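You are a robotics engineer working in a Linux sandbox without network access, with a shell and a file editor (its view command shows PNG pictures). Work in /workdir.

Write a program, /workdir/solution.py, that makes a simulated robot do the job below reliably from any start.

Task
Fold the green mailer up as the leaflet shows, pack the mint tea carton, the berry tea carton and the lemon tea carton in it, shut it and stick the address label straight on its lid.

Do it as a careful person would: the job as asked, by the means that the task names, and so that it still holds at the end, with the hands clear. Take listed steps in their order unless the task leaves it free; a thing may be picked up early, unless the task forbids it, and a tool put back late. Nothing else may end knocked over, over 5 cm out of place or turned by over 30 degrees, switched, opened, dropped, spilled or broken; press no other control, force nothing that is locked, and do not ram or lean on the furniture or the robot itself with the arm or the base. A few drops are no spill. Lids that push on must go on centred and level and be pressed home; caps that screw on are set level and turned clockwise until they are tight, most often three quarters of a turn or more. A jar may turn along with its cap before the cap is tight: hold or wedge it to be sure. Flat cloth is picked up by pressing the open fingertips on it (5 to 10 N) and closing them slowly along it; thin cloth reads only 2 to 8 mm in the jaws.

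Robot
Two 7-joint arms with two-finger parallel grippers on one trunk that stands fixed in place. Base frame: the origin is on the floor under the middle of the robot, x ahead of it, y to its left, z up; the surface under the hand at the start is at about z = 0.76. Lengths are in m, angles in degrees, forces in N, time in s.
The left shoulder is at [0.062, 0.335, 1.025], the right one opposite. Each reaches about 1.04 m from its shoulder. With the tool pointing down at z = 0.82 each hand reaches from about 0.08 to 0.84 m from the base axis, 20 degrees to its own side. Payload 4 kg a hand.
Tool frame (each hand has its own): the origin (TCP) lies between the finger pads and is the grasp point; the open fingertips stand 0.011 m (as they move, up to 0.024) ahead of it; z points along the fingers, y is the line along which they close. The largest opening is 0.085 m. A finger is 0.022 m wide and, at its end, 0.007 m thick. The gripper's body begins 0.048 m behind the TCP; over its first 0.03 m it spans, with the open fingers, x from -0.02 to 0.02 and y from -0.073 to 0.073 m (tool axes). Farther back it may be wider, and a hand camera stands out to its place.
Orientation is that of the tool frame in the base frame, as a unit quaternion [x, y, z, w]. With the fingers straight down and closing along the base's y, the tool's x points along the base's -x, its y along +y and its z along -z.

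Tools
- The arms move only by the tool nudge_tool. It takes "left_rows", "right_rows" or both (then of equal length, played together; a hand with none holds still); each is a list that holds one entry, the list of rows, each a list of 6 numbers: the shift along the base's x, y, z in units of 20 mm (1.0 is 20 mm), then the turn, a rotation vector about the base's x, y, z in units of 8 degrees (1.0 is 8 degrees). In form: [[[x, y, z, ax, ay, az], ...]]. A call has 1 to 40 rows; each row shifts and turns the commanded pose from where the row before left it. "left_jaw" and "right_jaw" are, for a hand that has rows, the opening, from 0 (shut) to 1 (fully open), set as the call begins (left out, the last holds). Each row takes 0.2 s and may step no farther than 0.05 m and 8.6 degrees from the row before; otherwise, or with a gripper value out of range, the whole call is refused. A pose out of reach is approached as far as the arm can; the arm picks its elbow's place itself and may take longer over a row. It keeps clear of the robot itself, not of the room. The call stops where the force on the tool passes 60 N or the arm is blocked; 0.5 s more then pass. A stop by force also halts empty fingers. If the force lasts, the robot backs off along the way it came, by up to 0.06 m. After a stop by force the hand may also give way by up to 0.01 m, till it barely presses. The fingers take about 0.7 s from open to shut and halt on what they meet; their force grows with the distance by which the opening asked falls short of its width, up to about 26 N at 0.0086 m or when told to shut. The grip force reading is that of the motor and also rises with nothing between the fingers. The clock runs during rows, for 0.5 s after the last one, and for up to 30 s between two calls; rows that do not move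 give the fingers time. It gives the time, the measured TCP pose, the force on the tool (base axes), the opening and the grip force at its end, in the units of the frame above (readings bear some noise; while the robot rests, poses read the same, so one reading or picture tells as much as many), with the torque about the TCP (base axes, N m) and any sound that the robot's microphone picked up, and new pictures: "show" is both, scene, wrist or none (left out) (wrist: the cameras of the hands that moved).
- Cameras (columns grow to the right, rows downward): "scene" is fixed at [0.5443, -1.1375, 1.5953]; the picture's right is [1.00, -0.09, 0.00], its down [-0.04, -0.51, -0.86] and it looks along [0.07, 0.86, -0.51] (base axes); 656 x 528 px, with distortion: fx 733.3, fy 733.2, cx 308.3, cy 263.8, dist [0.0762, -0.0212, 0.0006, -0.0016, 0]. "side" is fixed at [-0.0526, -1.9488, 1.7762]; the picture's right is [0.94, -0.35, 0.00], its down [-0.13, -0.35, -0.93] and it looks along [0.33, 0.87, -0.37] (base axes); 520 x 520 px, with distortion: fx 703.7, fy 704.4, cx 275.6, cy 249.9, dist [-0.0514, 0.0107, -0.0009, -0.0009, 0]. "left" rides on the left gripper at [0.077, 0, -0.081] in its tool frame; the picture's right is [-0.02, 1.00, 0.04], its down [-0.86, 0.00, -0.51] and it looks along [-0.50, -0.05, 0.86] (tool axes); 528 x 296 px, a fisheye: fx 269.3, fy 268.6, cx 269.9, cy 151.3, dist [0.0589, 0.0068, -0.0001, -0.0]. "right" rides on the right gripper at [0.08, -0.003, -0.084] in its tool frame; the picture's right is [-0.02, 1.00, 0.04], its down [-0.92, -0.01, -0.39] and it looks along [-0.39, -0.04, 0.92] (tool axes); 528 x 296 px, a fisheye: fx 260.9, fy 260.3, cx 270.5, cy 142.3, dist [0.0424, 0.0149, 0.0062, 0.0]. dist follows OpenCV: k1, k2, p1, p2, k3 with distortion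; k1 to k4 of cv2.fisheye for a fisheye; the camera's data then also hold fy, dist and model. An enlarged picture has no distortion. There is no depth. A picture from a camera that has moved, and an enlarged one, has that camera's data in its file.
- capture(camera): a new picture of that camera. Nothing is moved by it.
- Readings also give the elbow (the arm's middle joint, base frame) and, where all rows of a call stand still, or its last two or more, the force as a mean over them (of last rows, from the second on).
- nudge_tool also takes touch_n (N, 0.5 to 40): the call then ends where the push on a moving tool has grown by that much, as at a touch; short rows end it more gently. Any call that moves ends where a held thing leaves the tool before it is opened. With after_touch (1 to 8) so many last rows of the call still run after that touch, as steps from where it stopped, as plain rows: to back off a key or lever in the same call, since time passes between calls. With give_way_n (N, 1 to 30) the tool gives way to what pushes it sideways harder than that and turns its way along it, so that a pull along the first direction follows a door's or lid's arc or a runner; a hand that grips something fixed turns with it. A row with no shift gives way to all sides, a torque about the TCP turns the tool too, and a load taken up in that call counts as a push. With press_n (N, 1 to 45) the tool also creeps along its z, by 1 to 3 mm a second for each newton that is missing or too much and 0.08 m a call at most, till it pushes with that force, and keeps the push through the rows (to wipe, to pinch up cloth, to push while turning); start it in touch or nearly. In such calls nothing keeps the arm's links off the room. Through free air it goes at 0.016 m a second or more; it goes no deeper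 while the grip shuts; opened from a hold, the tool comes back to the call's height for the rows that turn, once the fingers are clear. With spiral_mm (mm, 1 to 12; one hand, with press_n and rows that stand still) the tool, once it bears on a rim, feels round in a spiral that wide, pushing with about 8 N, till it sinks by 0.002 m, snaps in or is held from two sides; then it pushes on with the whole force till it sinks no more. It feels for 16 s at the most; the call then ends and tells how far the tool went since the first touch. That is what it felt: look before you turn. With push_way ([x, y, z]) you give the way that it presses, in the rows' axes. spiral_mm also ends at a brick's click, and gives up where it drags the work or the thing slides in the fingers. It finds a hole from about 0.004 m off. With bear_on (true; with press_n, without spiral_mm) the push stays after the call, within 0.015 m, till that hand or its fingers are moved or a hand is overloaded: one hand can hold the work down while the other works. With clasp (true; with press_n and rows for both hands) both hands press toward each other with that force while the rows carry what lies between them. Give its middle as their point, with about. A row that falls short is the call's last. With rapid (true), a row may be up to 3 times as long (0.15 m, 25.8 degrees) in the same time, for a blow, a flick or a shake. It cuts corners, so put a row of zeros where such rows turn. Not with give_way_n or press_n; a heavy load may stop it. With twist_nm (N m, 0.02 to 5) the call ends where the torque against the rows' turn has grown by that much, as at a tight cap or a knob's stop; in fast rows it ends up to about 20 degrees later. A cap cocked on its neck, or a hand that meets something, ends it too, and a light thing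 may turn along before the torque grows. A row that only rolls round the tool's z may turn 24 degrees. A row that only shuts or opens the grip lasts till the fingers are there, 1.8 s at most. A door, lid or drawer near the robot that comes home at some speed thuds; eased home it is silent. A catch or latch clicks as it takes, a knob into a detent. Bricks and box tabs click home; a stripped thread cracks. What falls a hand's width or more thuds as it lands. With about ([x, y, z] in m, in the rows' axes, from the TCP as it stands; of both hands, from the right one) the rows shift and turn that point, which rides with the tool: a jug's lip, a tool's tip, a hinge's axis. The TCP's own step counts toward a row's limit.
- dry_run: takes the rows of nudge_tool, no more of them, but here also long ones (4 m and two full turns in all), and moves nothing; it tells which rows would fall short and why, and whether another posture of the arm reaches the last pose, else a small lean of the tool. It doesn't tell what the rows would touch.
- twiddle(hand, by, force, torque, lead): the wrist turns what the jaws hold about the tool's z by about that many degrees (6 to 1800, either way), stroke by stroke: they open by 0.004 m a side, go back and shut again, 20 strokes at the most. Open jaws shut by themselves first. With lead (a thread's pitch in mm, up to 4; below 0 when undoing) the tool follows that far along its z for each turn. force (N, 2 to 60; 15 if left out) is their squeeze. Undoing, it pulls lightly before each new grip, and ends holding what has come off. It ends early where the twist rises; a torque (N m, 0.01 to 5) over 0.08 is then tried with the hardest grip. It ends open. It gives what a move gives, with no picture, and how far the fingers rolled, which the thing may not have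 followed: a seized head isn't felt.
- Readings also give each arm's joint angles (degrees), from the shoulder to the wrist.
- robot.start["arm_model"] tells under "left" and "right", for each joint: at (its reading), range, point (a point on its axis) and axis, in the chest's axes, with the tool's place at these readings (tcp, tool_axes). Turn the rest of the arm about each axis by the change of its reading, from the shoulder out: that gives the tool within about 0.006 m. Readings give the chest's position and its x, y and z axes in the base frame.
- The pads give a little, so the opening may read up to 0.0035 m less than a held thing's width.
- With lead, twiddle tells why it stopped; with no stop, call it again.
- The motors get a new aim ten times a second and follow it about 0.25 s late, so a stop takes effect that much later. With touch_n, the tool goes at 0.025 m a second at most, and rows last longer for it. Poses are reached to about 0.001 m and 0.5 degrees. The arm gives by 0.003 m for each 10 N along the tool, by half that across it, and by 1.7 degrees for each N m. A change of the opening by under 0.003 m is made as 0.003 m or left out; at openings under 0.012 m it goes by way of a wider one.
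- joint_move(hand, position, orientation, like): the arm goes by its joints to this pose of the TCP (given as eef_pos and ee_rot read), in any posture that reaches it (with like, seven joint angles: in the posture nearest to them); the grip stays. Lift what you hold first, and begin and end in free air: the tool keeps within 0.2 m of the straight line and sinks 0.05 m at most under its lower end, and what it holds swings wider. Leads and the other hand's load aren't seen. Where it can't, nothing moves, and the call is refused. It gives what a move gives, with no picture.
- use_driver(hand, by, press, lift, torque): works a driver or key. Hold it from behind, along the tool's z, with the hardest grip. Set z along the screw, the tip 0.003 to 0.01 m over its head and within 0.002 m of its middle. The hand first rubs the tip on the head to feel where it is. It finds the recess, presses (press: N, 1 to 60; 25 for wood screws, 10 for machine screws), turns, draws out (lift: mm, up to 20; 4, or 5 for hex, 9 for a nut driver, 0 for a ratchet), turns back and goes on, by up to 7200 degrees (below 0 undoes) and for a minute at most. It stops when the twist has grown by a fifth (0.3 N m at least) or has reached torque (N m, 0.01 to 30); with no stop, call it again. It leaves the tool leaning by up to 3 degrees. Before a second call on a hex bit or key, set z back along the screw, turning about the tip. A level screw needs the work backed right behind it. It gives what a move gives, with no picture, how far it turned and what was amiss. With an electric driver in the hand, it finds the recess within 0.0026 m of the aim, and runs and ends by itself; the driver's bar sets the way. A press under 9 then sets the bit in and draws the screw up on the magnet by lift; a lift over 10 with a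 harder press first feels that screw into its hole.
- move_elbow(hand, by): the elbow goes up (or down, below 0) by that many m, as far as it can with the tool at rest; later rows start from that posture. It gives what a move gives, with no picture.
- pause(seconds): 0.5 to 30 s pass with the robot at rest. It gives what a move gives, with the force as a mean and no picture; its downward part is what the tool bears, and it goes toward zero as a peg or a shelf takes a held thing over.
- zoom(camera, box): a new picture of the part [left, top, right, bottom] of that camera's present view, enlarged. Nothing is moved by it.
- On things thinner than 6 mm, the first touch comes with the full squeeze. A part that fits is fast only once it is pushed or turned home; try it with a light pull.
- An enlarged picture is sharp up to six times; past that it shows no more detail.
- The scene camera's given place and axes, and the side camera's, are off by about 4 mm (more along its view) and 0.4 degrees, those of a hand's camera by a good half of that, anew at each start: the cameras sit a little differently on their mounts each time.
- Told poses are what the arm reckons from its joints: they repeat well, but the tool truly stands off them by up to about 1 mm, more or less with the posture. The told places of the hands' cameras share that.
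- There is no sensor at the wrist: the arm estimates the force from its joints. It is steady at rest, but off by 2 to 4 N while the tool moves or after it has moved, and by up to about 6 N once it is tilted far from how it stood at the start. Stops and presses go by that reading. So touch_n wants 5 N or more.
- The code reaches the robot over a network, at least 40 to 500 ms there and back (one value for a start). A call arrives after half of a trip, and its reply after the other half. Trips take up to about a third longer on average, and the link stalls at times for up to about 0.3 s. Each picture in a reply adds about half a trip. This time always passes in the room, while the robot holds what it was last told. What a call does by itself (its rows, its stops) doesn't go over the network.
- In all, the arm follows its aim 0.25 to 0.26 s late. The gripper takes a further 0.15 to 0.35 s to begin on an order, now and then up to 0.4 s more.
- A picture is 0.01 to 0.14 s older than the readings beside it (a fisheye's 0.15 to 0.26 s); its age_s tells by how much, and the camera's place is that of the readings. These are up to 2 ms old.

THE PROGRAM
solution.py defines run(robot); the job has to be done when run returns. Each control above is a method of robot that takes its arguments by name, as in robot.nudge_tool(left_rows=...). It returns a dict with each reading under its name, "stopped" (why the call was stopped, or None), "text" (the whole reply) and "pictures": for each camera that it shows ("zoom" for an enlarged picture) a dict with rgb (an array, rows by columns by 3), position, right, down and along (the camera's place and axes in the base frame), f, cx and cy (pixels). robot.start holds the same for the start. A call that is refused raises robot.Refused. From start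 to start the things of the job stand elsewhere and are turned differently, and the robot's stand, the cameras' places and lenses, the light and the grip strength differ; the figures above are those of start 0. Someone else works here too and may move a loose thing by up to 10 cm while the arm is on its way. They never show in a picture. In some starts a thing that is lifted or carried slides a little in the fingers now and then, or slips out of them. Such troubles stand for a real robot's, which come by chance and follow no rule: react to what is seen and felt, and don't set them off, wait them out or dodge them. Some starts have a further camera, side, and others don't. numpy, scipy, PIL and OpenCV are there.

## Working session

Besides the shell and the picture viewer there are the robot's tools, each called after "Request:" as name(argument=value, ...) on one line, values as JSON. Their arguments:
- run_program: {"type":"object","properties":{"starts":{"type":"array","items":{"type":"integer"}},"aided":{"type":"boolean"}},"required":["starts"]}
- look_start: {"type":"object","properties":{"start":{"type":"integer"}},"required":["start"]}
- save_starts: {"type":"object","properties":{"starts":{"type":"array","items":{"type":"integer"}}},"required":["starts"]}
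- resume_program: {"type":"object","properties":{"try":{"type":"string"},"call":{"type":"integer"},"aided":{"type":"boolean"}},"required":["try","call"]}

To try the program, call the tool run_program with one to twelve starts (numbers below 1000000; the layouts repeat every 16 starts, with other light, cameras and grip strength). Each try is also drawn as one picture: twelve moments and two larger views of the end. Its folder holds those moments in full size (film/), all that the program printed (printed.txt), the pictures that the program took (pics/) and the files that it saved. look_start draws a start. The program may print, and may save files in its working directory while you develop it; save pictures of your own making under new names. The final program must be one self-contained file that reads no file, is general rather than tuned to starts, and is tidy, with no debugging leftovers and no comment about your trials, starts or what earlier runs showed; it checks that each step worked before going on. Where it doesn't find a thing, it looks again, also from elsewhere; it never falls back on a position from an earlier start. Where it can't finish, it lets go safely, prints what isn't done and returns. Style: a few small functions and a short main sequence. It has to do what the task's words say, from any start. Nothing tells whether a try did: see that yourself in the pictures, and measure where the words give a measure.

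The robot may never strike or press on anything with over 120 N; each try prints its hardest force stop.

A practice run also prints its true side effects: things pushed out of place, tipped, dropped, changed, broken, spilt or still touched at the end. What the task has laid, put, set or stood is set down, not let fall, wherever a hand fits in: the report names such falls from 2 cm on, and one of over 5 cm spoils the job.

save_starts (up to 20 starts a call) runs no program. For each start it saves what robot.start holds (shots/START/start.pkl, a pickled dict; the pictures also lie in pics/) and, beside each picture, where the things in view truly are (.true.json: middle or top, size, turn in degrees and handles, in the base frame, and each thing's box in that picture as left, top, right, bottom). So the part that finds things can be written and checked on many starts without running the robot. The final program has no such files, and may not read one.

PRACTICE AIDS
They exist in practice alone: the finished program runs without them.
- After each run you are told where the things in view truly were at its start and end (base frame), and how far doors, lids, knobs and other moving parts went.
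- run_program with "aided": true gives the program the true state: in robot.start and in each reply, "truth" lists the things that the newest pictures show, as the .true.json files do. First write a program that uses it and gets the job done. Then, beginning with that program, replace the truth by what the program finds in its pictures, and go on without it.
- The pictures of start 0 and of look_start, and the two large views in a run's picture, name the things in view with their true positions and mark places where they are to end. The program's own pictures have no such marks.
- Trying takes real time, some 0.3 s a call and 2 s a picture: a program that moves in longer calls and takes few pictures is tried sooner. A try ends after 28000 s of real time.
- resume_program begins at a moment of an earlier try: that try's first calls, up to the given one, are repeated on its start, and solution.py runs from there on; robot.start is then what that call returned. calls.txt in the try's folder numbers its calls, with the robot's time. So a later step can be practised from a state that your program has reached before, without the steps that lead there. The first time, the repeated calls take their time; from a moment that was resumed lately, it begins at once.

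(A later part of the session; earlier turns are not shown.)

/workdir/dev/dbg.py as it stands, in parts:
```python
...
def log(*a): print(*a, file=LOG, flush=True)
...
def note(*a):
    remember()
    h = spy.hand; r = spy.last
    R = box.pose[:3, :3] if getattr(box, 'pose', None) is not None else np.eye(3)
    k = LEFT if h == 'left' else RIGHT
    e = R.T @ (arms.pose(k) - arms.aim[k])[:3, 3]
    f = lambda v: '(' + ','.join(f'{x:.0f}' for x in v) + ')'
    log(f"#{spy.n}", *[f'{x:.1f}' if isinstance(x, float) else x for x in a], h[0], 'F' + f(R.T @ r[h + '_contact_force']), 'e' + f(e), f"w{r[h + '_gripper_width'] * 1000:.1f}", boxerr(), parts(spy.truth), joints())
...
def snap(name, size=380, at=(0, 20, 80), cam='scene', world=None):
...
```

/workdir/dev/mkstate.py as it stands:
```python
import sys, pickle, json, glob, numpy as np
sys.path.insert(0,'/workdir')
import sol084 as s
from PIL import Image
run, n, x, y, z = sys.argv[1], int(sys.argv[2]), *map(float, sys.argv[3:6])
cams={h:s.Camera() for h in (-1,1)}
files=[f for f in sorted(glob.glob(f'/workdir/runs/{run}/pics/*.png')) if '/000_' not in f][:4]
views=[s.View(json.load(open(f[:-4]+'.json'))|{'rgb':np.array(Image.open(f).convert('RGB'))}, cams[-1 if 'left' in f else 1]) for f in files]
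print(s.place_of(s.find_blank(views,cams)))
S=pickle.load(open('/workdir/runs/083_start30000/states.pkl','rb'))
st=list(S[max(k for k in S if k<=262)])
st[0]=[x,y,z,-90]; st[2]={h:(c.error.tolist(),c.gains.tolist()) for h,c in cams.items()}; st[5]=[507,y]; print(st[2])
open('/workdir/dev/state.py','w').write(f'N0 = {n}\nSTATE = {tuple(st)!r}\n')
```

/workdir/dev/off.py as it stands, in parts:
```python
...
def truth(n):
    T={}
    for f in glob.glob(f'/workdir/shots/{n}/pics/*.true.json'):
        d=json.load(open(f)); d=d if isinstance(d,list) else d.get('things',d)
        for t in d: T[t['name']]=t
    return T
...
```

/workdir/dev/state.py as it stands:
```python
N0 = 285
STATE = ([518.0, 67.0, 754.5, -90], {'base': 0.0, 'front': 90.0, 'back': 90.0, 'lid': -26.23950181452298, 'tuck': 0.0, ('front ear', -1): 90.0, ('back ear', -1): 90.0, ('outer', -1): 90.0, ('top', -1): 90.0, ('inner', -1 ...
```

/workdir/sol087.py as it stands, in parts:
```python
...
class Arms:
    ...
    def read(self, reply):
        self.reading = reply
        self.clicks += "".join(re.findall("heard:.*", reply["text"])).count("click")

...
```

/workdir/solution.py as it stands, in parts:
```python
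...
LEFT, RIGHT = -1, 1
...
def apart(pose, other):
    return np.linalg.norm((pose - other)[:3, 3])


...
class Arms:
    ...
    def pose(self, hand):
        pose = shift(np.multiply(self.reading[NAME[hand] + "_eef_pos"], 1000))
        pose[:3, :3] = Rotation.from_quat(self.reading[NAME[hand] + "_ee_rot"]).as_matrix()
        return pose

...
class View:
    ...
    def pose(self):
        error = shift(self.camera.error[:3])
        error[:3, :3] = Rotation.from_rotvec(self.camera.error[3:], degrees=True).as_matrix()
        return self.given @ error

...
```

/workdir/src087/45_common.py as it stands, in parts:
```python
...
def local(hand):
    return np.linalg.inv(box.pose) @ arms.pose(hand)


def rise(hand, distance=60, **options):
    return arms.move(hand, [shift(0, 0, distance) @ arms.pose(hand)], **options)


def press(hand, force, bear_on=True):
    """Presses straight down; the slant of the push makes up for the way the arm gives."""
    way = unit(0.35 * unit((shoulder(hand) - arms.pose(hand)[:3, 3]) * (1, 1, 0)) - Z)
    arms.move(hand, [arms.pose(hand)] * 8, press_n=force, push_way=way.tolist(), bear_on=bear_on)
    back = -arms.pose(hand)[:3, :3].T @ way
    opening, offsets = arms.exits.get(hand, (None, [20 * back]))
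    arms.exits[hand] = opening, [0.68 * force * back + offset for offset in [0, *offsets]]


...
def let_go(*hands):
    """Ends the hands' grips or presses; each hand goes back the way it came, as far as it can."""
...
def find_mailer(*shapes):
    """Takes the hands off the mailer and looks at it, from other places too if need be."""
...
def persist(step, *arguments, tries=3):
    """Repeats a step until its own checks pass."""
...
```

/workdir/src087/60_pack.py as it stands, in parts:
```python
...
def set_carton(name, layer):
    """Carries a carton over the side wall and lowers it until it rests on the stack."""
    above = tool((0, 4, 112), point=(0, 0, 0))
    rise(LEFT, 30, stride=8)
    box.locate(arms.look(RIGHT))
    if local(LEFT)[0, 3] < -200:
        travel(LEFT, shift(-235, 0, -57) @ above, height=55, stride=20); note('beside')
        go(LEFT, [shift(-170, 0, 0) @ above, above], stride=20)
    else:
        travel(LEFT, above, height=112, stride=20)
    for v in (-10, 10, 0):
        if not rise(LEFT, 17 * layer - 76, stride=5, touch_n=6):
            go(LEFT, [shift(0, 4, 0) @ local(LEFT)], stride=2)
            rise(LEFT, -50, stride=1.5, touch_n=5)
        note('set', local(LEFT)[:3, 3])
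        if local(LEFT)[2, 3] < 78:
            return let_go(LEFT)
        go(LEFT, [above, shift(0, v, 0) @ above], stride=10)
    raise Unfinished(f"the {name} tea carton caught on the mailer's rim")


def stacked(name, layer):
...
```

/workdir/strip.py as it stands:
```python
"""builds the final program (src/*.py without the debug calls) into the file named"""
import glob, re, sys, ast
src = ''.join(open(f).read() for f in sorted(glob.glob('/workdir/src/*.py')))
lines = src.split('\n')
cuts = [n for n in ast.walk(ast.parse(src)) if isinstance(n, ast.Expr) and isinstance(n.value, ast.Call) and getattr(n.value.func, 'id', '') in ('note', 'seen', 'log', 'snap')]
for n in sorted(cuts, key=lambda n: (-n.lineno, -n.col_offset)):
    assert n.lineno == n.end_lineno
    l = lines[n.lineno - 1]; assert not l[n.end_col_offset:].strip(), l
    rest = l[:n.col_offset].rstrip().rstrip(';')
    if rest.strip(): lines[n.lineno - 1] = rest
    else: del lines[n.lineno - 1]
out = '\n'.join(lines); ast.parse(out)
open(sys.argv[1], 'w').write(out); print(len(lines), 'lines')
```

View /workdir/pics/a.png

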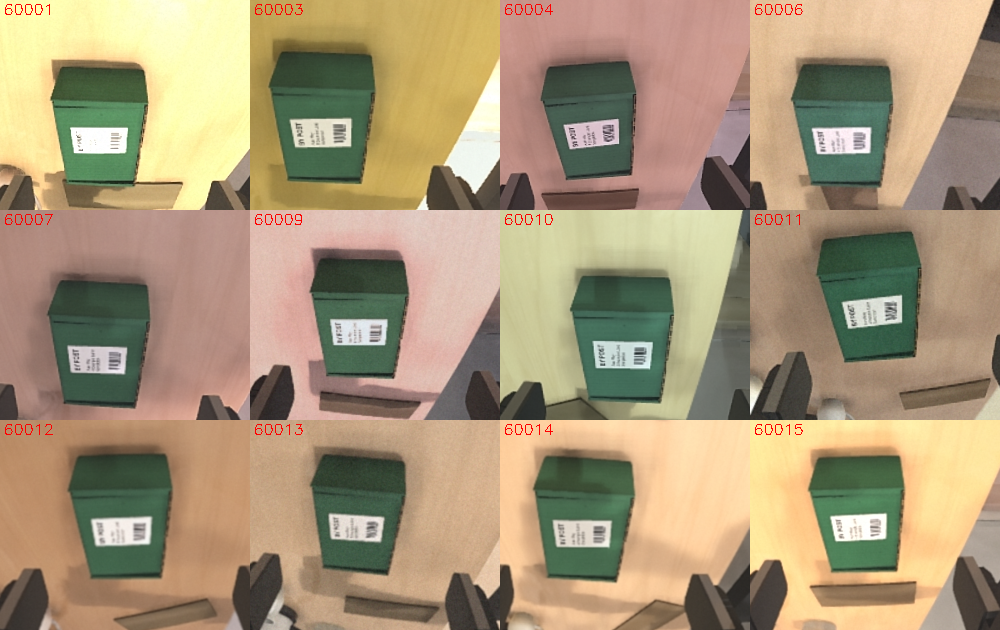

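```bash
cd /workdir && cat > dev/x31.py <<'E'
def main():
    log(spy.start['text'][:900])
    for c in ('left', 'right'):
        spy.capture(camera=c)
        for n in ('mint tea carton', 'green mailer'):
            if n in spy.truth: log(c, {k: v for k, v in spy.truth[n].items() if k in ('name', 'centre', 'yaw', 'tilt', 'foot_top_z', 'size')})
    snap('now', size=260, at=(0, 0, 50))
E
python3 dev/mkstate.py 087_start60015 244 519 0 762 >/dev/null && cat src/*.py dev/dbg.py dev/state.py dev/x31.py > solution.py && python3 -m py_compile solution.py
```

```text
(no output)
```

Request:
resume_program(try="087_start60015", call=244, aided=true)

```text
start 60015: the program ran to its end; ended at 664 s after 8 calls; force stops 0; side effects: tea mint is still touched; picture: runs/088_start60015/film.png
truly, at the start (base frame, m): green mailer middle [0.549, 0.053, 0.762], turned -131.0 degrees; mint tea carton middle [0.605, 0.314, 0.777], turned 72.0 degrees; green mailer inside top [0.552, 0.051, 0.764], turned -131.0 degrees; berry tea carton middle [0.517, 0.301, 0.777], turned -119.0 degrees; lemon tea carton middle [0.678, 0.322, 0.777], turned 71.0 degrees; address label middle [0.449, -0.286, 0.836], turned -108.0 degrees; tea carton board middle [0.593, 0.317, 0.765], turned -87.0 degrees; green mailer left front ear middle [0.555, 0.192, 0.762], turned to -0.0 degrees (shut 90.0, open 0.0); green mailer left inner wall middle [0.678, 0.201, 0.762], turned to 0.0 degrees (shut 90.0, open 0.0); green mailer right wall top middle [0.444, -0.067, 0.762], turned to 0.0 degrees (shut 90.0, open 0.0); green mailer right outer wall middle [0.468, -0.039, 0.762], turned to -0.0 degrees (shut 90.0, open 0.0); green mailer left wall top middle [0.654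, 0.174, 0.762], turned to 0.0 degrees (shut 90.0, open 0.0); green mailer right inner wall middle [0.419, -0.095, 0.762], turned to 0.0 degrees (shut 90.0, open 0.0); green mailer left outer wall middle [0.629, 0.146, 0.762], turned to -0.0 degrees (shut 90.0, open 0.0); green mailer right back ear middle [0.542, -0.086, 0.762], turned to 0.0 degrees (shut 90.0, open 0.0); green mailer right front ear middle [0.412, 0.028, 0.762], turned to -0.0 degrees (shut 90.0, open 0.0)
truly, at the end (base frame, m): green mailer middle [0.518, 0.007, 0.762], turned -90.0 degrees; mint tea carton middle [0.524, 0.005, 0.813], turned 0.0 degrees; green mailer inside top [0.522, 0.007, 0.764], turned -90.0 degrees; berry tea carton middle [0.517, 0.301, 0.777], turned -119.0 degrees; lemon tea carton middle [0.679, 0.322, 0.777], turned 71.0 degrees; address label middle [0.449, -0.286, 0.836], turned -108.0 degrees; green mailer back wall middle [0.573, 0.007, 0.796], turned to 89.0 degrees (shut 90.0, open 0.0); green mailer front wall middle [0.464, 0.008, 0.796], turned to 89.1 degrees (shut 90.0, open 0.0); green mailer right wall top middle [0.518, -0.078, 0.831], turned to 82.1 degrees (shut 90.0, open 0.0); green mailer right inner wall middle [0.518, -0.074, 0.798], turned to 97.2 degrees (shut 90.0, open 0.0); green mailer left wall top middle [0.519, 0.092, 0.831], turned to 81.8 degrees (shut 90.0, open 0.0); green mailer left inner wall middle [0.519, 0.089, 0.798], turned to 97.6 degrees (shut 90.0, open 0.0); green mailer lid middle [0.597, 0.007, 0.877], turned to -26.1 degrees (shut 90.0, open 0.0); green mailer right outer wall middle [0.518, -0.081, 0.797], turned to 89.6 degrees (shut 90.0, open 0.0); green mailer right back ear middle [0.549, -0.078, 0.795],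 turned to 89.5 degrees (shut 90.0, open 0.0); green mailer left outer wall middle [0.519, 0.096, 0.797], turned to 89.6 degrees (shut 90.0, open 0.0)
truly, parts that move: green mailer left front ear turns from 90 (shut) to 0 (open) degrees: -0 at the start, -14.4 to 151 on the way, 89.5 at the end; green mailer left inner wall turns from 90 (shut) to 0 (open) degrees: 0 at the start, 0 to 109.7 on the way, 97.6 at the end; green mailer right wall top turns from 90 (shut) to 0 (open) degrees: 0 at the start, -0.6 to 98 on the way, 82.1 at the end; green mailer right outer wall turns from 90 (shut) to 0 (open) degrees: -0 at the start, -2.1 to 90 on the way, 89.6 at the end; green mailer left wall top turns from 90 (shut) to 0 (open) degrees: 0 at the start, 0 to 94.1 on the way, 81.8 at the end; green mailer right inner wall turns from 90 (shut) to 0 (open) degrees: 0 at the start, -0.5 to 110.2 on the way, 97.2 at the end; green mailer left outer wall turns from 90 (shut) to 0 (open) degrees: -0 at the start, -0 to 90.4 on the way, 89.6 at the end; green mailer right back ear turns from 90 (shut) to 0 (open) degrees: 0 at the start, -7.9 to 153.1 on the way, 89.5 at the end
```

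```bash
cd /workdir; cut -c1-330 runs/088_start60015/log.txt; ls runs/088_start60015 runs/088_start60015/pics | grep png | tr '\n' ' '
```

```text
clock: 660.9
left_eef_pos: [0.5238, 0.0055, 0.8272]
left_ee_rot: [0.001, 1.0, 0.003, 0.001]
left_contact_force: [1.8, -3.4, -1.1]
left_torque: [0.54, 0.18, 0.03]
left_gripper_width: 0.0484
left_grasp_force: 19.8
left_joint angles: [6.2, 65.1, -66.9, 75.9, 59.4, 76.2, 106.9]
left_elbow: [0.438, 0.298, 1.208]
right_eef_pos: [0.4987, -0.1665, 0.9986]
right_ee_rot: [0.696, -0.696, -0.124, -0.125]
right_contact_force: [1.2, 1.2, -1.8]
right_torque: [-0.22, 0.06, 0.16]
right_gripper_width: 0.0852
right_grasp_force: 0.1
right_joint angles: [-13.4, 24.6, -29.8, 91.5, -8.8, 62.1, -99.7]
right_elbow: [0.226, -0.3761, 1.4088]
left joints allow a turn about the tool's z of: [70.0, -360.0]
chest position: [0.0001, -0.0, 1.0249]
chest axes: [[1.0, 0.0, 0.0], [0.0, 1.0, 0.0], [0.0, 0.0, 1.0]]
stopped in row 12 (left hand): the force on the tool changed by as much as was asked; the commanded pose now li
left {'name': 'mint tea carton', 'centre': [0.524, 0.005, 0.813], 'size': [0.083, 0.05, 0.016], 'yaw': 0.0, 'tilt': 0, 'foot_top_z': [0.805, 0.821]}
left {'name': 'green mailer', 'centre': [0.518, 0.007, 0.762], 'size': [0.176, 0.108, 0.003], 'yaw': -90.0, 'tilt': 0, 'foot_top_z': [0.761, 0.764]}
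right {'name': 'mint tea carton', 'centre': [0.524, 0.005, 0.813], 'size': [0.083, 0.05, 0.016], 'yaw': 0.0, 'tilt': 0, 'foot_top_z': [0.805, 0.821]}
right {'name': 'green mailer', 'centre': [0.518, 0.007, 0.762], 'size': [0.176, 0.108, 0.003], 'yaw': -90.0, 'tilt': 0, 'foot_top_z': [0.761, 0.764]}
      all: B=89 F=89 lid=-26
RESULT mint  [ 2.  6. 60. 90.] t0 berry [-294.   -1.   24.  -29.] t0 lemon [-315.  161.   24.  161.] t0 addre [293. -69.  76. -18.] t0 B=89 F=89 lid=-26
film.png s248_now.png 288_left.png 289_right.png 290_scene.png 291_zoom.png 292_scene.png 293_left.png 294_right.png 295_zoom.png 
```

```bash
cd /workdir && grep -n "touch_n" src/*.py | cut -c1-190; grep -n "feel_table" src/*.py | cut -c1-160; sed -n '/^def pick_label/,/^def stick_label/p' sol087.py; sed -n '/^def slide_blank/,/^def hold_down/p' sol087.py; grep -h " table " runs/083_*/log.txt runs/073_*/log.txt | cut -c1-70 | head -50
```

```text
src/20_arms.py:101:            elif stop and not freed and "touch_n" in options:
src/45_common.py:85:    if go(hand, path, stride=5, touch_n=14):
src/45_common.py:178:    if not go(hand, [shift(0, 0, -12) @ pose], stride=1, touch_n=6):
src/50_fold.py:35:    go(hand, [at(angle) for angle in steps(122, 148, 2)], touch_n=15); note('over')
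src/50_fold.py:103:        go(-hand, tipping[::-1], touch_n=10)
src/50_fold.py:108:    bend_back(hand, upright, (0, 0, 150, -62, 72), touch_n=15)
src/50_fold.py:174:    rise(hand, -12, stride=1, touch_n=6)
src/50_fold.py:328:    if go(hand, [on_lid(hand, *state) for state in [(65, 190, 0), (70, 200, -10), (80, 200, -10), (86, 200, -10)]], stride=4, touch_n=12):
src/60_pack.py:53:    rise(LEFT, -60, stride=1.5, touch_n=6)
src/60_pack.py:76:    arms.move(LEFT, [over_carton(carton, -26)], stride=2, touch_n=6)
src/60_pack.py:97:        if not rise(LEFT, 17 * layer - 76, stride=5, touch_n=6):
src/60_pack.py:99:            rise(LEFT, -50, stride=1.5, touch_n=5)
src/60_pack.py:170:    arms.move(RIGHT, [grip], stride=5, touch_n=10)
src/70_main.py:10:                rise(hand, -120, stride=3, touch_n=6)
src/45_common.py:174:def feel_table(hand, place):
src/45_common.py:214:    feel_table(LEFT if box.pose[1, 3] > 0 else RIGHT, (0, 0, 0))
src/50_fold.py:43:        feel_table(hand, (hand * 30, -70, 0))
def pick_label():
    """Peels the label off its feeder and returns the slant of the grip."""
    let_go(RIGHT)
    label = find_label()
    slant = np.clip(place_of(label)[3] + 112, 0, 45)
    grip, back = label @ label_grip(slant, 12), (0, 9, -44)
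    arms.travel({RIGHT: grip @ shift(back)}, box.table + 160, jaw=22)
    arms.exits[RIGHT] = 22, [back]
    arms.move(RIGHT, [grip], stride=5, touch_n=10)
    arms.grip(RIGHT, 0)
    arms.move(RIGHT, [shift(10 * Z - 25 * label[:3, 1]) @ grip], stride=3)
    if not 0.15 < arms.opening(RIGHT) < 1.5:
        raise Unfinished("the fingers missed the address label")
    return slant


def fingers_on_label(u, v, height):
    return LABEL_PLACE @ tool((u, v, height), -Z, -X)


def label_slip(views, pose):
    """How far the label is seen to have slid from the pose in which the fingers should hold it."""
    faces = lambda values: block_faces(pose @ placed(*values), *LABEL)
    values, agreement = refine(views, white, faces, np.zeros(4), [5, 5, 1, 8])
    return placed(*values[:2], 0, values[3]) if agreement > 0.6 else np.eye(4)


def lay_label(slant):
    """Brings the label's left edge down on the lid, pins it there and draws the holding fingers out."""
    grip = label_grip(slant)
    laid = LABEL_PLACE @ turn(Z, 1) @ turn(-Y, 24 + slant / 9, (-25, 0, 0))
    arms.travel({LEFT: lookout(LEFT)}, box.table + 215)
    box.locate(arms.look(LEFT))
    travel(RIGHT, shift(0, 0, 12) @ laid @ grip, height=140)
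    travel(LEFT, fingers_on_label(-5, 0, 95), height=200, jaw=85)
    laid = laid @ np.linalg.inv(label_slip(arms.look(LEFT), arms.pose(RIGHT) @ np.linalg.inv(grip))) @ grip
    go(RIGHT, [shift(0, 0, 12) @ laid, shift(0, 0, 1.5) @ laid], stride=6)
    travel(LEFT, fingers_on_label(-16, 27, 8), jaw=0)
    arms.grip(RIGHT, 8)
    press(LEFT, 12)
    del arms.exits[RIGHT]
    go(RIGHT, [shift(25 * cos(slant), -25 * sin(slant), 4) @ laid, shift(52, 0, 17) @ laid], stride=2)


def stick_label():
def slide_blank(path):
    """Presses both hands' fingertips on the blank and draws it along the path."""
    midway = turn(Z, wrap(place_of(path[-1])[3] - place_of(box.pose)[3]) / 2) @ box.pose
    across = midway[:3, :3].T @ -Y
    tips = {hand: tool(hand * 96 * across, leaning(hand * across, 8), hand * across) for hand in NAME}
    arms.travel({hand: box.pose @ shift(0, 0, 12) @ tip for hand, tip in tips.items()}, box.table + 130, jaw=0)
    arms.move_both({hand: [pose @ shift(0, 0, -0.5) @ tip for pose in [box.pose] * 3 + path] for hand, tip in tips.items()}, stride=10)
    box.pose = path[-1]
    both({hand: [shift(0, 0, 30) @ tip] for hand, tip in tips.items()}, loaded=True)


def square_blank():
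    """Turns the flat mailer square to the robot."""
    survey_blank()
    box.home = choose_home()
    feel_table(LEFT if box.pose[1, 3] > 0 else RIGHT, (0, 0, 0))
    for _ in range(12):
        find_mailer()
        if np.abs(place_of(np.linalg.inv(box.place(box.home[0])) @ box.pose) / (16, 16, 1, 6)).max() < 1:
            return
        slide_blank(way_home()[:3])
    raise Unfinished("the flat mailer did not follow the fingers")


# Folding

def hold_down(hand):
```

```bash
cd /workdir && sed -n 1,48p src/50_fold.py; sed -n 166,180p src/50_fold.py; sed -n 174,183p src/45_common.py; python3 - <<'E'
import re,glob,itertools,numpy as np
out=[]
for f in sorted(glob.glob('runs/0[4-8]*/log.txt')):
    zs=[float(m[1].split()[2]) for m in re.finditer(r'see mailer q=[\d.]+ \[([^\]]*)\]',open(f).read())]
    zs=[k for k,_ in itertools.groupby(zs)]
    if len(zs)>1: out.append((round(max(zs)-min(zs),1),f[5:-8],zs))
print(len(out)); print(*sorted(out,reverse=True)[:8],sep='\n')
d=[float(m[1]) for f in glob.glob('runs/0[6-8]*/log.txt') for m in re.finditer(r' down (-?[\d.]+) l',open(f).read())]
print(len(d), np.sort(d)[:20])
E
```

```text
# Folding

def hold_down(hand):
    pose = tool((0, 35, 6), leaning(hand * X, 28), Y, (0, 6.5 * hand, TIP))
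    travel(hand, pose @ shift(0, 0, -30), jaw=0)
    go(hand, [pose])
    press(hand, 43)


def lift_front_edge(hand):
    """Lifts the flat front wall half way, by the friction of a finger's pad on its cut edge."""
    corner = (0, -hand * 42.5, fingertip(85))
    at = lambda angle, radius: tool(apply(turn(-X, angle, FRONT), (hand * 26, -54 - radius, -0.7)), leaning(-Y, 4), -hand * X, corner)
    radius = lambda: np.linalg.norm((apply(local(hand), corner) - FRONT)[1:])
    travel(hand, shift(0, 0, 4) @ at(0, 76), height=45, jaw=85)
    go(hand, [at(0, 76), at(0, 61)], stride=1.5); note('touch', radius())
    edge = radius()
    go(hand, [at(angle, edge - 10) for angle in steps(0, 50, 1.3)], loaded=True); note('lifted', radius())
    lifted = radius() > edge - 6
    go(hand, [shift(0, -28, 8) @ local(hand)], loaded=True)
    if not lifted:
        raise Unfinished("the front wall did not come up")


def push_front_wall(hand):
    def at(angle, radius=52):
        place = apply(turn(-X, angle, FRONT), (hand * 25, -54 - radius, 0))
        return tool(place, leaning(-Y, np.interp(angle, [40, 110], [45, 15])), -hand * X, (0, 6.5 * hand, TIP))

    rise(hand, 10, jaw=0)
    travel(hand, at(14, 100), height=55)
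    go(hand, [at(13, 80), at(18, 62)] + [at(angle) for angle in steps(30, 120, 10)], stride=10)
    go(hand, [at(angle) for angle in steps(122, 148, 2)], touch_n=15); note('over')
    arms.wait(8)
    go(hand, [at(angle) for angle in steps(125, 55, 10)] + [at(55, 95)])


def fold_front_wall(hand):
    hold_down(-hand)
    if box.angles["front"] < 12:
        feel_table(hand, (hand * 30, -70, 0))
        lift_front_edge(hand)
    push_front_wall(hand)


def front_grip(hand, angle=88, lean=40):


def hold_square(hand):
    """Holds the mailer by a finished side wall, or else by its lid with the back wall upright."""
    if box.angles["inner", hand]:
        return take(hand, wall_grip(hand), 35, thickness=9.5)
    take_front(-hand, box.place())
    take_lid(hand, 89, -35)
    rise(hand, -12, stride=1, touch_n=6)
    rise(hand, -5); note('borne')
    let_go(-hand)


def seat_tabs(hand):
    """Pinches the side wall flat, eases the grip so that the tabs sink into their slots, and pushes it down."""
def feel_table(hand, place):
    """Touches the flat card to learn the table's height."""
    pose = tool(place, -Z, hand * box.pose[1, :3])
    travel(hand, shift(0, 0, 16) @ pose, jaw=0)
    if not go(hand, [shift(0, 0, -12) @ pose], stride=1, touch_n=6):
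        raise Unfinished("the table was not felt")
    box.pose[2, 3] = apply(arms.pose(hand), (0, 0, TIP))[2] - 3; note('felt')


def choose_home():
92
(4.5, '063_start9090', [755.2, 759.7, 759.5])
(4.3, '073_start20010', [762.5, 766.0, 766.8])
(4.3, '073_start20008', [757.7, 761.1, 762.0])
(4.2, '056_start28', [759.8, 763.7, 764.0])
(3.9, '049_start17', [756.1, 760.0, 759.6])
(3.8, '073_start20001', [756.0, 759.5, 759.8])
(3.8, '053_start17', [756.0, 759.6, 759.8])
(3.7, '052_start17', [755.9, 759.6, 759.5])
173 [-7.8 -7.5 -7.5 -7.5 -7.2 -6.9 -5.4 -4.4 -3.2 -2.6 -2.3 -1.4 -0.6 -0.2
  2.1  2.5  2.6  6.9  7.7 11.9]
```

```bash
cd /workdir && sed -n 94,106p src/60_pack.py && python3 - <<'E'
p='src/45_common.py'; s=open(p).read()
a='def press(hand, force, bear_on=True):'
assert s.count(a)==1
s=s.replace(a,'''def touch_down(hand):
    """Lowers a hand until it feels a touch twice at the same height, since the force reading strays on the way."""
    for _ in range(6):
        before = arms.pose(hand)
        rise(hand, -50, stride=1.5, touch_n=6); note('lowered', local(hand)[:3, 3])
        if apart(before, arms.pose(hand)) < 3:
            return


'''+a)
open(p,'w').write(s)
p='src/60_pack.py'; s=open(p).read()
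a='            rise(LEFT, -50, stride=1.5, touch_n=5)\n'
assert s.count(a)==1
s=s.replace(a,'')
a='''        if local(LEFT)[2, 3] < 78:
'''
assert s.count(a)==1
s=s.replace(a,a+'            touch_down(LEFT)\n')
open(p,'w').write(s)
E
cat > dev/x32.py <<'E'
def main():
    arms.holding[LEFT] = True; arms.exits[LEFT] = 58, [(0, 0, -90)]
    touch_down(LEFT); let_go(LEFT); log(stacked('mint', 0))
    persist(pack_carton, 'berry', 1); persist(pack_carton, 'lemon', 2)
    find_mailer()
E
python3 dev/mkstate.py 087_start60015 244 519 6 761.5 >/dev/null && cat src/*.py dev/dbg.py dev/state.py dev/x32.py > solution.py && python3 -m py_compile solution.py && diff -r src src087
```

```text
    else:
        travel(LEFT, above, height=112, stride=20)
    for v in (-10, 10, 0):
        if not rise(LEFT, 17 * layer - 76, stride=5, touch_n=6):
            go(LEFT, [shift(0, 4, 0) @ local(LEFT)], stride=2)
            rise(LEFT, -50, stride=1.5, touch_n=5)
        note('set', local(LEFT)[:3, 3])
        if local(LEFT)[2, 3] < 78:
            return let_go(LEFT)
        go(LEFT, [above, shift(0, v, 0) @ above], stride=10)
    raise Unfinished(f"the {name} tea carton caught on the mailer's rim")


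diff -r src/45_common.py src087/45_common.py
65,73d64
< def touch_down(hand):
<     """Lowers a hand until it feels a touch twice at the same height, since the force reading strays on the way."""
<     for _ in range(6):
<         before = arms.pose(hand)
<         rise(hand, -50, stride=1.5, touch_n=6); note('lowered', local(hand)[:3, 3])
<         if apart(before, arms.pose(hand)) < 3:
<             return
< 
< 
diff -r src/60_pack.py src087/60_pack.py
98a99
>             rise(LEFT, -50, stride=1.5, touch_n=5)
101d101
<             touch_down(LEFT)
```

Request:
resume_program(try="087_start60015", call=244, aided=true)

```text
start 60015: the program ran to its end; ended at 780 s after 62 calls; force stops 0; side effects: none; picture: runs/089_start60015/film.png
truly, at the start (base frame, m): green mailer middle [0.549, 0.053, 0.762], turned -131.0 degrees; mint tea carton middle [0.605, 0.314, 0.777], turned 72.0 degrees; green mailer inside top [0.552, 0.051, 0.764], turned -131.0 degrees; berry tea carton middle [0.517, 0.301, 0.777], turned -119.0 degrees; lemon tea carton middle [0.678, 0.322, 0.777], turned 71.0 degrees; address label middle [0.449, -0.286, 0.836], turned -108.0 degrees; tea carton board middle [0.593, 0.317, 0.765], turned -87.0 degrees; green mailer left front ear middle [0.555, 0.192, 0.762], turned to -0.0 degrees (shut 90.0, open 0.0); green mailer left inner wall middle [0.678, 0.201, 0.762], turned to 0.0 degrees (shut 90.0, open 0.0); green mailer right wall top middle [0.444, -0.067, 0.762], turned to 0.0 degrees (shut 90.0, open 0.0); green mailer right outer wall middle [0.468, -0.039, 0.762], turned to -0.0 degrees (shut 90.0, open 0.0); green mailer left wall top middle [0.654, 0.174, 0.762], turned to 0.0 degrees (shut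 90.0, open 0.0); green mailer right inner wall middle [0.419, -0.095, 0.762], turned to 0.0 degrees (shut 90.0, open 0.0); green mailer left outer wall middle [0.629, 0.146, 0.762], turned to -0.0 degrees (shut 90.0, open 0.0); green mailer right back ear middle [0.542, -0.086, 0.762], turned to 0.0 degrees (shut 90.0, open 0.0); green mailer right front ear middle [0.412, 0.028, 0.762], turned to -0.0 degrees (shut 90.0, open 0.0)
truly, at the end (base frame, m): green mailer middle [0.518, 0.007, 0.762], turned -90.0 degrees; mint tea carton middle [0.524, 0.005, 0.772], turned 0.0 degrees; green mailer inside top [0.522, 0.007, 0.764], turned -90.0 degrees; berry tea carton middle [0.527, 0.005, 0.788], turned -180.0 degrees; lemon tea carton middle [0.526, 0.005, 0.803], turned -1.0 degrees; address label middle [0.449, -0.286, 0.836], turned -108.0 degrees; green mailer left lid wing middle [0.597, 0.109, 0.877], turned to 1.1 degrees (shut 90.0, open 0.0); green mailer right lid wing middle [0.597, -0.095, 0.877], turned to -0.8 degrees (shut 90.0, open 0.0); green mailer left wall top middle [0.519, 0.092, 0.831], turned to 81.8 degrees (shut 90.0, open 0.0); green mailer right wall top middle [0.518, -0.078, 0.831], turned to 82.1 degrees (shut 90.0, open 0.0); green mailer left outer wall middle [0.519, 0.096, 0.797], turned to 89.6 degrees (shut 90.0, open 0.0); green mailer right outer wall middle [0.518, -0.081, 0.797], turned to 89.6 degrees (shut 90.0, open 0.0); green mailer left inner wall middle [0.519, 0.088, 0.798], turned to 97.6 degrees (shut 90.0, open 0.0); green mailer left front ear middle [0.488, 0.092, 0.795], turned to 89.5 degrees (shut 90.0, open 0.0); green mailer right inner wall middle [0.518, -0.074, 0.798], turned to 97.2 degrees (shut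 90.0, open 0.0); green mailer right front ear middle [0.488, -0.078, 0.795], turned to 89.5 degrees (shut 90.0, open 0.0)
truly, parts that move: green mailer left front ear turns from 90 (shut) to 0 (open) degrees: -0 at the start, -0 to 89.5 on the way, 89.5 at the end; green mailer left inner wall turns from 90 (shut) to 0 (open) degrees: 0 at the start, 0 to 97.6 on the way, 97.6 at the end; green mailer right wall top turns from 90 (shut) to 0 (open) degrees: 0 at the start, 0 to 82.1 on the way, 82.1 at the end; green mailer right outer wall turns from 90 (shut) to 0 (open) degrees: -0 at the start, -0 to 89.6 on the way, 89.6 at the end; green mailer left wall top turns from 90 (shut) to 0 (open) degrees: 0 at the start, 0 to 81.8 on the way, 81.8 at the end; green mailer right inner wall turns from 90 (shut) to 0 (open) degrees: 0 at the start, 0 to 97.2 on the way, 97.2 at the end; green mailer left outer wall turns from 90 (shut) to 0 (open) degrees: -0 at the start, -0 to 89.6 on the way, 89.6 at the end; green mailer right back ear turns from 90 (shut) to 0 (open) degrees: 0 at the start, 0 to 0 on the way, 0 at the end
```

```bash
cd /workdir && grep -v " see " runs/089_start60015/log.txt | cut -c1-130; awk '$1>=245 && $1<=249 || $1>=266 && $1<=275' runs/089_start60015/joints.txt | cut -c1-90
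```

```text
#245 lowered [ 0.8  4.7 24.7] l F(0,1,2) e(0,0,0) w48.4 box(-1,-1,0,0,t0) B=89 F=89 
#246 lowered [ 0.9  4.7 24.6] l F(-0,0,1) e(0,0,0) w48.4 box(-1,-1,0,0,t0) B=89 F=89 
True
#259 down 17.1 l F(-1,-0,-0) e(0,0,0) w57.6 box(-1,-1,0,0,t0)  
#261 grasped 48.8 18.3 l F(0,-1,-1) e(-0,0,-0) w48.0 box(-1,-1,0,0,t0)  
#265 beside l F(1,-1,-1) e(-0,-1,0) w48.4 box(-2,-1,1,0,t0)  
#268 set [ 0.   8.  53.3] l F(2,2,1) e(-0,-1,0) w48.4 box(-2,-1,1,0,t0) B=89 F=89 lid=-26 
#269 lowered [ 0.6  8.9 40.5] l F(0,0,2) e(0,0,0) w48.4 box(-2,-1,1,0,t0) B=89 F=89 lid=-26 
#270 lowered [ 0.2  8.7 40.3] l F(2,0,2) e(0,0,0) w48.4 box(-2,-1,1,0,t0) B=89 F=89 lid=-26 
#283 down 17.1 l F(2,1,3) e(0,0,0) w57.2 box(-2,-1,1,0,t0) lid=-26 
#285 grasped 48.7 20.0 l F(1,0,2) e(0,-0,1) w48.8 box(-2,-1,1,0,t0) lid=-26 
#289 beside l F(2,-1,1) e(1,1,-0) w48.8 box(-2,-0,1,0,t0)  
#292 set [-0.1  7.8 70. ] l F(2,-1,0) e(-0,-1,0) w48.8 box(-2,-0,1,0,t0) B=89 F=89 lid=-26 
#293 lowered [ 0.4  7.9 57.1] l F(1,0,1) e(0,0,0) w48.8 box(-2,-0,1,0,t0) B=89 F=89 lid=-26 
#294 lowered [ 0.6  8.  57. ] l F(1,1,1) e(0,0,0) w48.8 box(-2,-0,1,0,t0) B=89 F=89 lid=-26 
RESULT mint  [ 2.  6. 19. 90.] t0 berry [  2.   9.  35. -90.] t0 lemon [ 2.  8. 50. 89.] t0 addre [293. -69.  76. -18.] t0 B=89 F=
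245 nudge_tool 668 [7, 68, -64, 78, 62, 72, 106, 524, 5, 786, 1, 0, 2] [-13, 25, -30, 92, 
246 nudge_tool 669 [7, 68, -64, 78, 62, 72, 106, 524, 5, 786, 0, 0, 1] [-13, 25, -30, 92, 
247 nudge_tool 671 [7, 68, -64, 78, 62, 72, 106, 524, 5, 786, 0, 0, 1] [-13, 25, -30, 92, 
248 nudge_tool 672 [6, 61, -68, 73, 56, 81, 109, 523, 5, 877, 0, 0, 2] [-13, 25, -30, 92, 
249 nudge_tool 674 [7, 58, -70, 70, 53, 85, 111, 519, 6, 923, 0, -2, 1] [-13, 25, -30, 92,
266 nudge_tool 705 [7, 61, -67, 73, 55, 79, 110, 524, 5, 873, 0, -2, 0] [-13, 25, -30, 92,
267 nudge_tool 708 [7, 64, -64, 77, 58, 73, 108, 523, 5, 815, 1, -1, 1] [-13, 25, -30, 92,
268 nudge_tool 709 [7, 65, -63, 76, 58, 73, 108, 527, 5, 815, 2, -2, 1] [-13, 25, -30, 92,
269 nudge_tool 712 [7, 66, -62, 76, 58, 72, 108, 528, 5, 802, 0, 0, 2] [-13, 25, -30, 92, 
270 nudge_tool 714 [7, 66, -62, 76, 58, 72, 108, 527, 5, 802, 0, -2, 2] [-13, 25, -30, 92,
271 nudge_tool 715 [7, 66, -62, 76, 58, 72, 108, 527, 5, 802, 0, -2, 2] [-13, 25, -30, 92,
272 nudge_tool 716 [7, 59, -66, 71, 52, 81, 112, 528, 5, 892, -1, -4, 0] [-13, 25, -30, 92
273 nudge_tool 719 [7, 56, -68, 70, 51, 84, 112, 518, 6, 924, -2, -2, 2] [-13, 25, -30, 92
274 pause 720 [7, 56, -68, 70, 51, 84, 112, 519, 6, 923, -2, -2, 2] [-13, 25, -30, 92, -9,
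```

```bash
cd /workdir && python3 strip.py solution.py && python3 -m py_compile solution.py; diff sol087.py solution.py; cp solution.py sol090.py; cp -r src src090; md5sum solution.py; grep -n "note(\|seen(\|log(\|open(\|truth\|snap(" solution.py
```

```text
1360 lines
619a620,628
> def touch_down(hand):
>     """Lowers a hand until it feels a touch twice at the same height, since the force reading strays on the way."""
>     for _ in range(6):
>         before = arms.pose(hand)
>         rise(hand, -50, stride=1.5, touch_n=6)
>         if apart(before, arms.pose(hand)) < 3:
>             return
> 
> 
1210d1218
<             rise(LEFT, -50, stride=1.5, touch_n=5)
1211a1220
>             touch_down(LEFT)
d2b5107e31dc83140461ccfdaacc871d  solution.py
```

Request:
run_program(starts=[70000,70001,70002,70003,70005,70006,70008,70009,70010,70012,70014,70015])

```text
start 70000: the program ran to its end; ended at 1045 s after 449 calls; force stops 0; side effects: none; picture: runs/090_start70000/film.png
truly, at the start (base frame, m): green mailer middle [0.567, 0.086, 0.761], turned -100.0 degrees; mint tea carton middle [0.446, 0.412, 0.776], turned 104.0 degrees; green mailer inside top [0.571, 0.085, 0.763], turned -100.0 degrees; berry tea carton middle [0.515, 0.448, 0.776], turned 115.0 degrees; lemon tea carton middle [0.583, 0.468, 0.776], turned -70.0 degrees; address label middle [0.535, -0.247, 0.835], turned -115.0 degrees; green mailer right front ear middle [0.463, -0.007, 0.761], turned to -0.0 degrees (shut 90.0, open 0.0); green mailer front wall middle [0.481, 0.101, 0.761], turned to 0.0 degrees (shut 90.0, open 0.0); tea carton board middle [0.519, 0.431, 0.764], turned -68.0 degrees; green mailer right outer wall middle [0.546, -0.035, 0.761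], turned to -0.0 degrees (shut 90.0, open 0.0); green mailer right wall top middle [0.539, -0.072, 0.761], turned to 0.0 degrees (shut 90.0, open 0.0); green mailer right inner wall middle [0.533, -0.108, 0.761], turned to 0.0 degrees (shut 90.0, open 0.0); green mailer left front ear middle [0.501, 0.208, 0.761], turned to -0.0 degrees (shut 90.0, open 0.0); green mailer left inner wall middle [0.601, 0.279, 0.761], turned to 0.0 degrees (shut 90.0, open 0.0); green mailer right back ear middle [0.634, -0.037, 0.761], turned to 0.0 degrees (shut 90.0, open 0.0); green mailer left wall top middle [0.595, 0.243, 0.761], turned to 0.0 degrees (shut 90.0, open 0.0)
truly, at the end (base frame, m): green mailer middle [0.576, 0.001, 0.761], turned -91.0 degrees; mint tea carton middle [0.583, 0.0, 0.771], turned 180.0 degrees; green mailer inside top [0.58, 0.001, 0.763], turned -91.0 degrees; berry tea carton middle [0.579, 0.0, 0.788], turned -1.0 degrees; lemon tea carton middle [0.578, 0.0, 0.805], turned 180.0 degrees; address label middle [0.578, -0.019, 0.829], turned -90.0 degrees; green mailer right wall top middle [0.575, -0.084, 0.83], turned to 85.7 degrees (shut 90.0, open 0.0); green mailer left wall top middle [0.577, 0.086, 0.83], turned to 85.0 degrees (shut 90.0, open 0.0); green mailer right lid wing middle [0.577, -0.077, 0.802], turned to 88.1 degrees (shut 90.0, open 0.0); green mailer left lid wing middle [0.579, 0.078, 0.802], turned to 89.1 degrees (shut 90.0, open 0.0); green mailer right outer wall middle [0.575, -0.087, 0.796], turned to 89.7 degrees (shut 90.0, open 0.0); green mailer left outer wall middle [0.577, 0.09, 0.796], turned to 89.6 degrees (shut 90.0, open 0.0); green mailer left front ear middle [0.547, 0.087, 0.794], turned to 89.5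 degrees (shut 90.0, open 0.0); green mailer right inner wall middle [0.575, -0.081, 0.796], turned to 94.7 degrees (shut 90.0, open 0.0); green mailer right front ear middle [0.545, -0.084, 0.794], turned to 89.5 degrees (shut 90.0, open 0.0); green mailer left inner wall middle [0.577, 0.083, 0.797], turned to 94.4 degrees (shut 90.0, open 0.0)
truly, parts that move: green mailer right front ear turns from 90 (shut) to 0 (open) degrees: -0 at the start, -14.2 to 150.5 on the way, 89.5 at the end; green mailer front wall turns from 90 (shut) to 0 (open) degrees: 0 at the start, 0 to 141.9 on the way, 89.3 at the end; green mailer right outer wall turns from 90 (shut) to 0 (open) degrees: -0 at the start, -0 to 89.7 on the way, 89.7 at the end; green mailer right wall top turns from 90 (shut) to 0 (open) degrees: 0 at the start, 0 to 98.1 on the way, 85.7 at the end; green mailer right inner wall turns from 90 (shut) to 0 (open) degrees: 0 at the start, 0 to 100.4 on the way, 94.7 at the end; green mailer left front ear turns from 90 (shut) to 0 (open) degrees: -0 at the start, -14.2 to 151.6 on the way, 89.5 at the end; green mailer left inner wall turns from 90 (shut) to 0 (open) degrees: 0 at the start, 0 to 110.1 on the way, 94.4 at the end; green mailer right back ear turns from 90 (shut) to 0 (open) degrees: 0 at the start, -7.7 to 153.3 on the way, 89.5 at the end
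The mailer is folded, packed, shut and labelled.

start 70001: the program ran to its end; ended at 965 s after 430 calls; force stops 0; side effects: none; picture: runs/090_start70001/film.png
truly, at the start (base frame, m): green mailer middle [0.479, -0.114, 0.761], turned -84.0 degrees; mint tea carton middle [0.442, 0.25, 0.775], turned 92.0 degrees; green mailer inside top [0.483, -0.113, 0.763], turned -84.0 degrees; berry tea carton middle [0.613, 0.233, 0.775], turned -106.0 degrees; lemon tea carton middle [0.518, 0.243, 0.775], turned 93.0 degrees; address label middle [0.4, -0.415, 0.835], turned -115.0 degrees; tea carton board middle [0.529, 0.239, 0.764], turned 94.0 degrees; green mailer left inner wall middle [0.46, 0.082, 0.761], turned to 0.0 degrees (shut 90.0, open 0.0); green mailer left wall top middle [0.463, 0.045, 0.761], turned to 0.0 degrees (shut 90.0, open 0.0); green mailer left outer wall middle [0.467, 0.008, 0.761], turned to -0.0 degrees (shut 90.0, open 0.0); green mailer left back ear middle [0.554, 0.003, 0.761], turned to 0.0 degrees (shut 90.0, open 0.0); milk jug middle [0.748, 0.2, 0.81], turned 153.0 degrees; green mailer left lid wing middle [0.642, 0.005, 0.761], turned to 0.0 degrees (shut 90.0, open 0.0); green mailer left front ear middle [0.382, -0.014, 0.761], turned to -0.0 degrees (shut 90.0, open 0.0); green mailer front wall middle [0.391, -0.122, 0.761], turned to 0.0 degrees (shut 90.0, open 0.0); green mailer right front ear middle [0.403, -0.23, 0.761], turned to -0.0 degrees (shut 90.0, open 0.0)
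truly, at the end (base frame, m): green mailer middle [0.577, 0.003, 0.761], turned -91.0 degrees; mint tea carton middle [0.585, 0.001, 0.771], turned 0.0 degrees; green mailer inside top [0.581, 0.003, 0.763], turned -91.0 degrees; berry tea carton middle [0.583, 0.002, 0.787], turned 180.0 degrees; lemon tea carton middle [0.581, 0.001, 0.803], turned 0.0 degrees; address label middle [0.578, -0.017, 0.829], turned -91.0 degrees; green mailer right wall top middle [0.576, -0.082, 0.83], turned to 85.3 degrees (shut 90.0, open 0.0); green mailer left wall top middle [0.578, 0.088, 0.83], turned to 82.3 degrees (shut 90.0, open 0.0); green mailer right lid wing middle [0.578, -0.075, 0.802], turned to 88.2 degrees (shut 90.0, open 0.0); green mailer right outer wall middle [0.576, -0.086, 0.795], turned to 89.6 degrees (shut 90.0, open 0.0); green mailer left lid wing middle [0.58, 0.08, 0.802], turned to 89.1 degrees (shut 90.0, open 0.0); green mailer left outer wall middle [0.578, 0.091, 0.795], turned to 89.6 degrees (shut 90.0, open 0.0); green mailer right inner wall middle [0.576, -0.079, 0.796], turned to 94.9 degrees (shut 90.0, open 0.0); green mailer right front ear middle [0.546, -0.082, 0.794], turned to 89.5 degrees (shut 90.0, open 0.0); green mailer left inner wall middle [0.578, 0.084, 0.797], turned to 97.1 degrees (shut 90.0, open 0.0); green mailer left front ear middle [0.547, 0.088, 0.794], turned to 89.5 degrees (shut 90.0, open 0.0)
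truly, parts that move: green mailer left inner wall turns from 90 (shut) to 0 (open) degrees: 0 at the start, 0 to 109.8 on the way, 97.1 at the end; green mailer left wall top turns from 90 (shut) to 0 (open) degrees: 0 at the start, 0 to 93.3 on the way, 82.3 at the end; green mailer left outer wall turns from 90 (shut) to 0 (open) degrees: -0 at the start, -0.1 to 90.3 on the way, 89.6 at the end; green mailer left back ear turns from 90 (shut) to 0 (open) degrees: 0 at the start, -1 to 152.3 on the way, 89.5 at the end; green mailer left lid wing turns from 90 (shut) to 0 (open) degrees: 0 at the start, -1.5 to 90 on the way, 89.1 at the end; green mailer left front ear turns from 90 (shut) to 0 (open) degrees: -0 at the start, -14.1 to 150.8 on the way, 89.5 at the end; green mailer front wall turns from 90 (shut) to 0 (open) degrees: 0 at the start, 0 to 141.8 on the way, 89.3 at the end; green mailer right front ear turns from 90 (shut) to 0 (open) degrees: -0 at the start, -14.1 to 150.4 on the way, 89.5 at the end
The mailer is folded, packed, shut and labelled.

start 70002: the program ran to its end; ended at 1019 s after 436 calls; force stops 0; side effects: none; picture: runs/090_start70002/film.png
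truly, at the start (base frame, m): green mailer middle [0.609, 0.132, 0.761], turned -104.0 degrees; mint tea carton middle [0.607, 0.449, 0.776], turned 102.0 degrees; green mailer inside top [0.613, 0.131, 0.763], turned -104.0 degrees; berry tea carton middle [0.689, 0.449, 0.776], turned 100.0 degrees; lemon tea carton middle [0.524, 0.421, 0.776], turned -74.0 degrees; address label middle [0.565, -0.19, 0.835], turned -93.0 degrees; tea carton board middle [0.601, 0.439, 0.764], turned 103.0 degrees; green mailer left front ear middle [0.552, 0.258, 0.761], turned to -0.0 degrees (shut 90.0, open 0.0); green mailer right front ear middle [0.498, 0.048, 0.761], turned to -0.0 degrees (shut 90.0, open 0.0); green mailer left inner wall middle [0.658, 0.322, 0.761], turned to 0.0 degrees (shut 90.0, open 0.0); green mailer left wall top middle [0.649, 0.286, 0.761], turned to 0.0 degrees (shut 90.0, open 0.0); green mailer right inner wall middle [0.56, -0.059, 0.761], turned to 0.0 degrees (shut 90.0, open 0.0); green mailer left outer wall middle [0.639, 0.25, 0.761], turned to -0.0 degrees (shut 90.0, open 0.0); green mailer right wall top middle [0.569, -0.023, 0.761], turned to 0.0 degrees (shut 90.0, open 0.0); green mailer right outer wall middle [0.579, 0.013, 0.761], turned to -0.0 degrees (shut 90.0, open 0.0); green mailer front wall middle [0.524, 0.153, 0.761], turned to 0.0 degrees (shut 90.0, open 0.0)
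truly, at the end (base frame, m): green mailer middle [0.572, 0.001, 0.761], turned -90.0 degrees; mint tea carton middle [0.572, 0.0, 0.771], turned 0.0 degrees; green mailer inside top [0.576, 0.001, 0.763], turned -90.0 degrees; berry tea carton middle [0.57, -0.001, 0.787], turned 0.0 degrees; lemon tea carton middle [0.567, 0.0, 0.803], turned -180.0 degrees; address label middle [0.573, -0.019, 0.829], turned -91.0 degrees; green mailer right wall top middle [0.573, -0.084, 0.83], turned to 83.3 degrees (shut 90.0, open 0.0); green mailer left wall top middle [0.572, 0.086, 0.83], turned to 82.7 degrees (shut 90.0, open 0.0); green mailer right lid wing middle [0.574, -0.077, 0.802], turned to 88.1 degrees (shut 90.0, open 0.0); label feeder middle [0.613, -0.192, 0.797], turned -93.0 degrees; green mailer right outer wall middle [0.573, -0.088, 0.795], turned to 89.7 degrees (shut 90.0, open 0.0); green mailer left lid wing middle [0.574, 0.078, 0.802], turned to 89.1 degrees (shut 90.0, open 0.0); green mailer left outer wall middle [0.572, 0.089, 0.795], turned to 89.6 degrees (shut 90.0, open 0.0); green mailer right inner wall middle [0.572, -0.081, 0.797], turned to 97.0 degrees (shut 90.0, open 0.0); green mailer right front ear middle [0.542, -0.084, 0.794], turned to 89.5 degrees (shut 90.0, open 0.0); green mailer left inner wall middle [0.572, 0.082, 0.797], turned to 96.7 degrees (shut 90.0, open 0.0)
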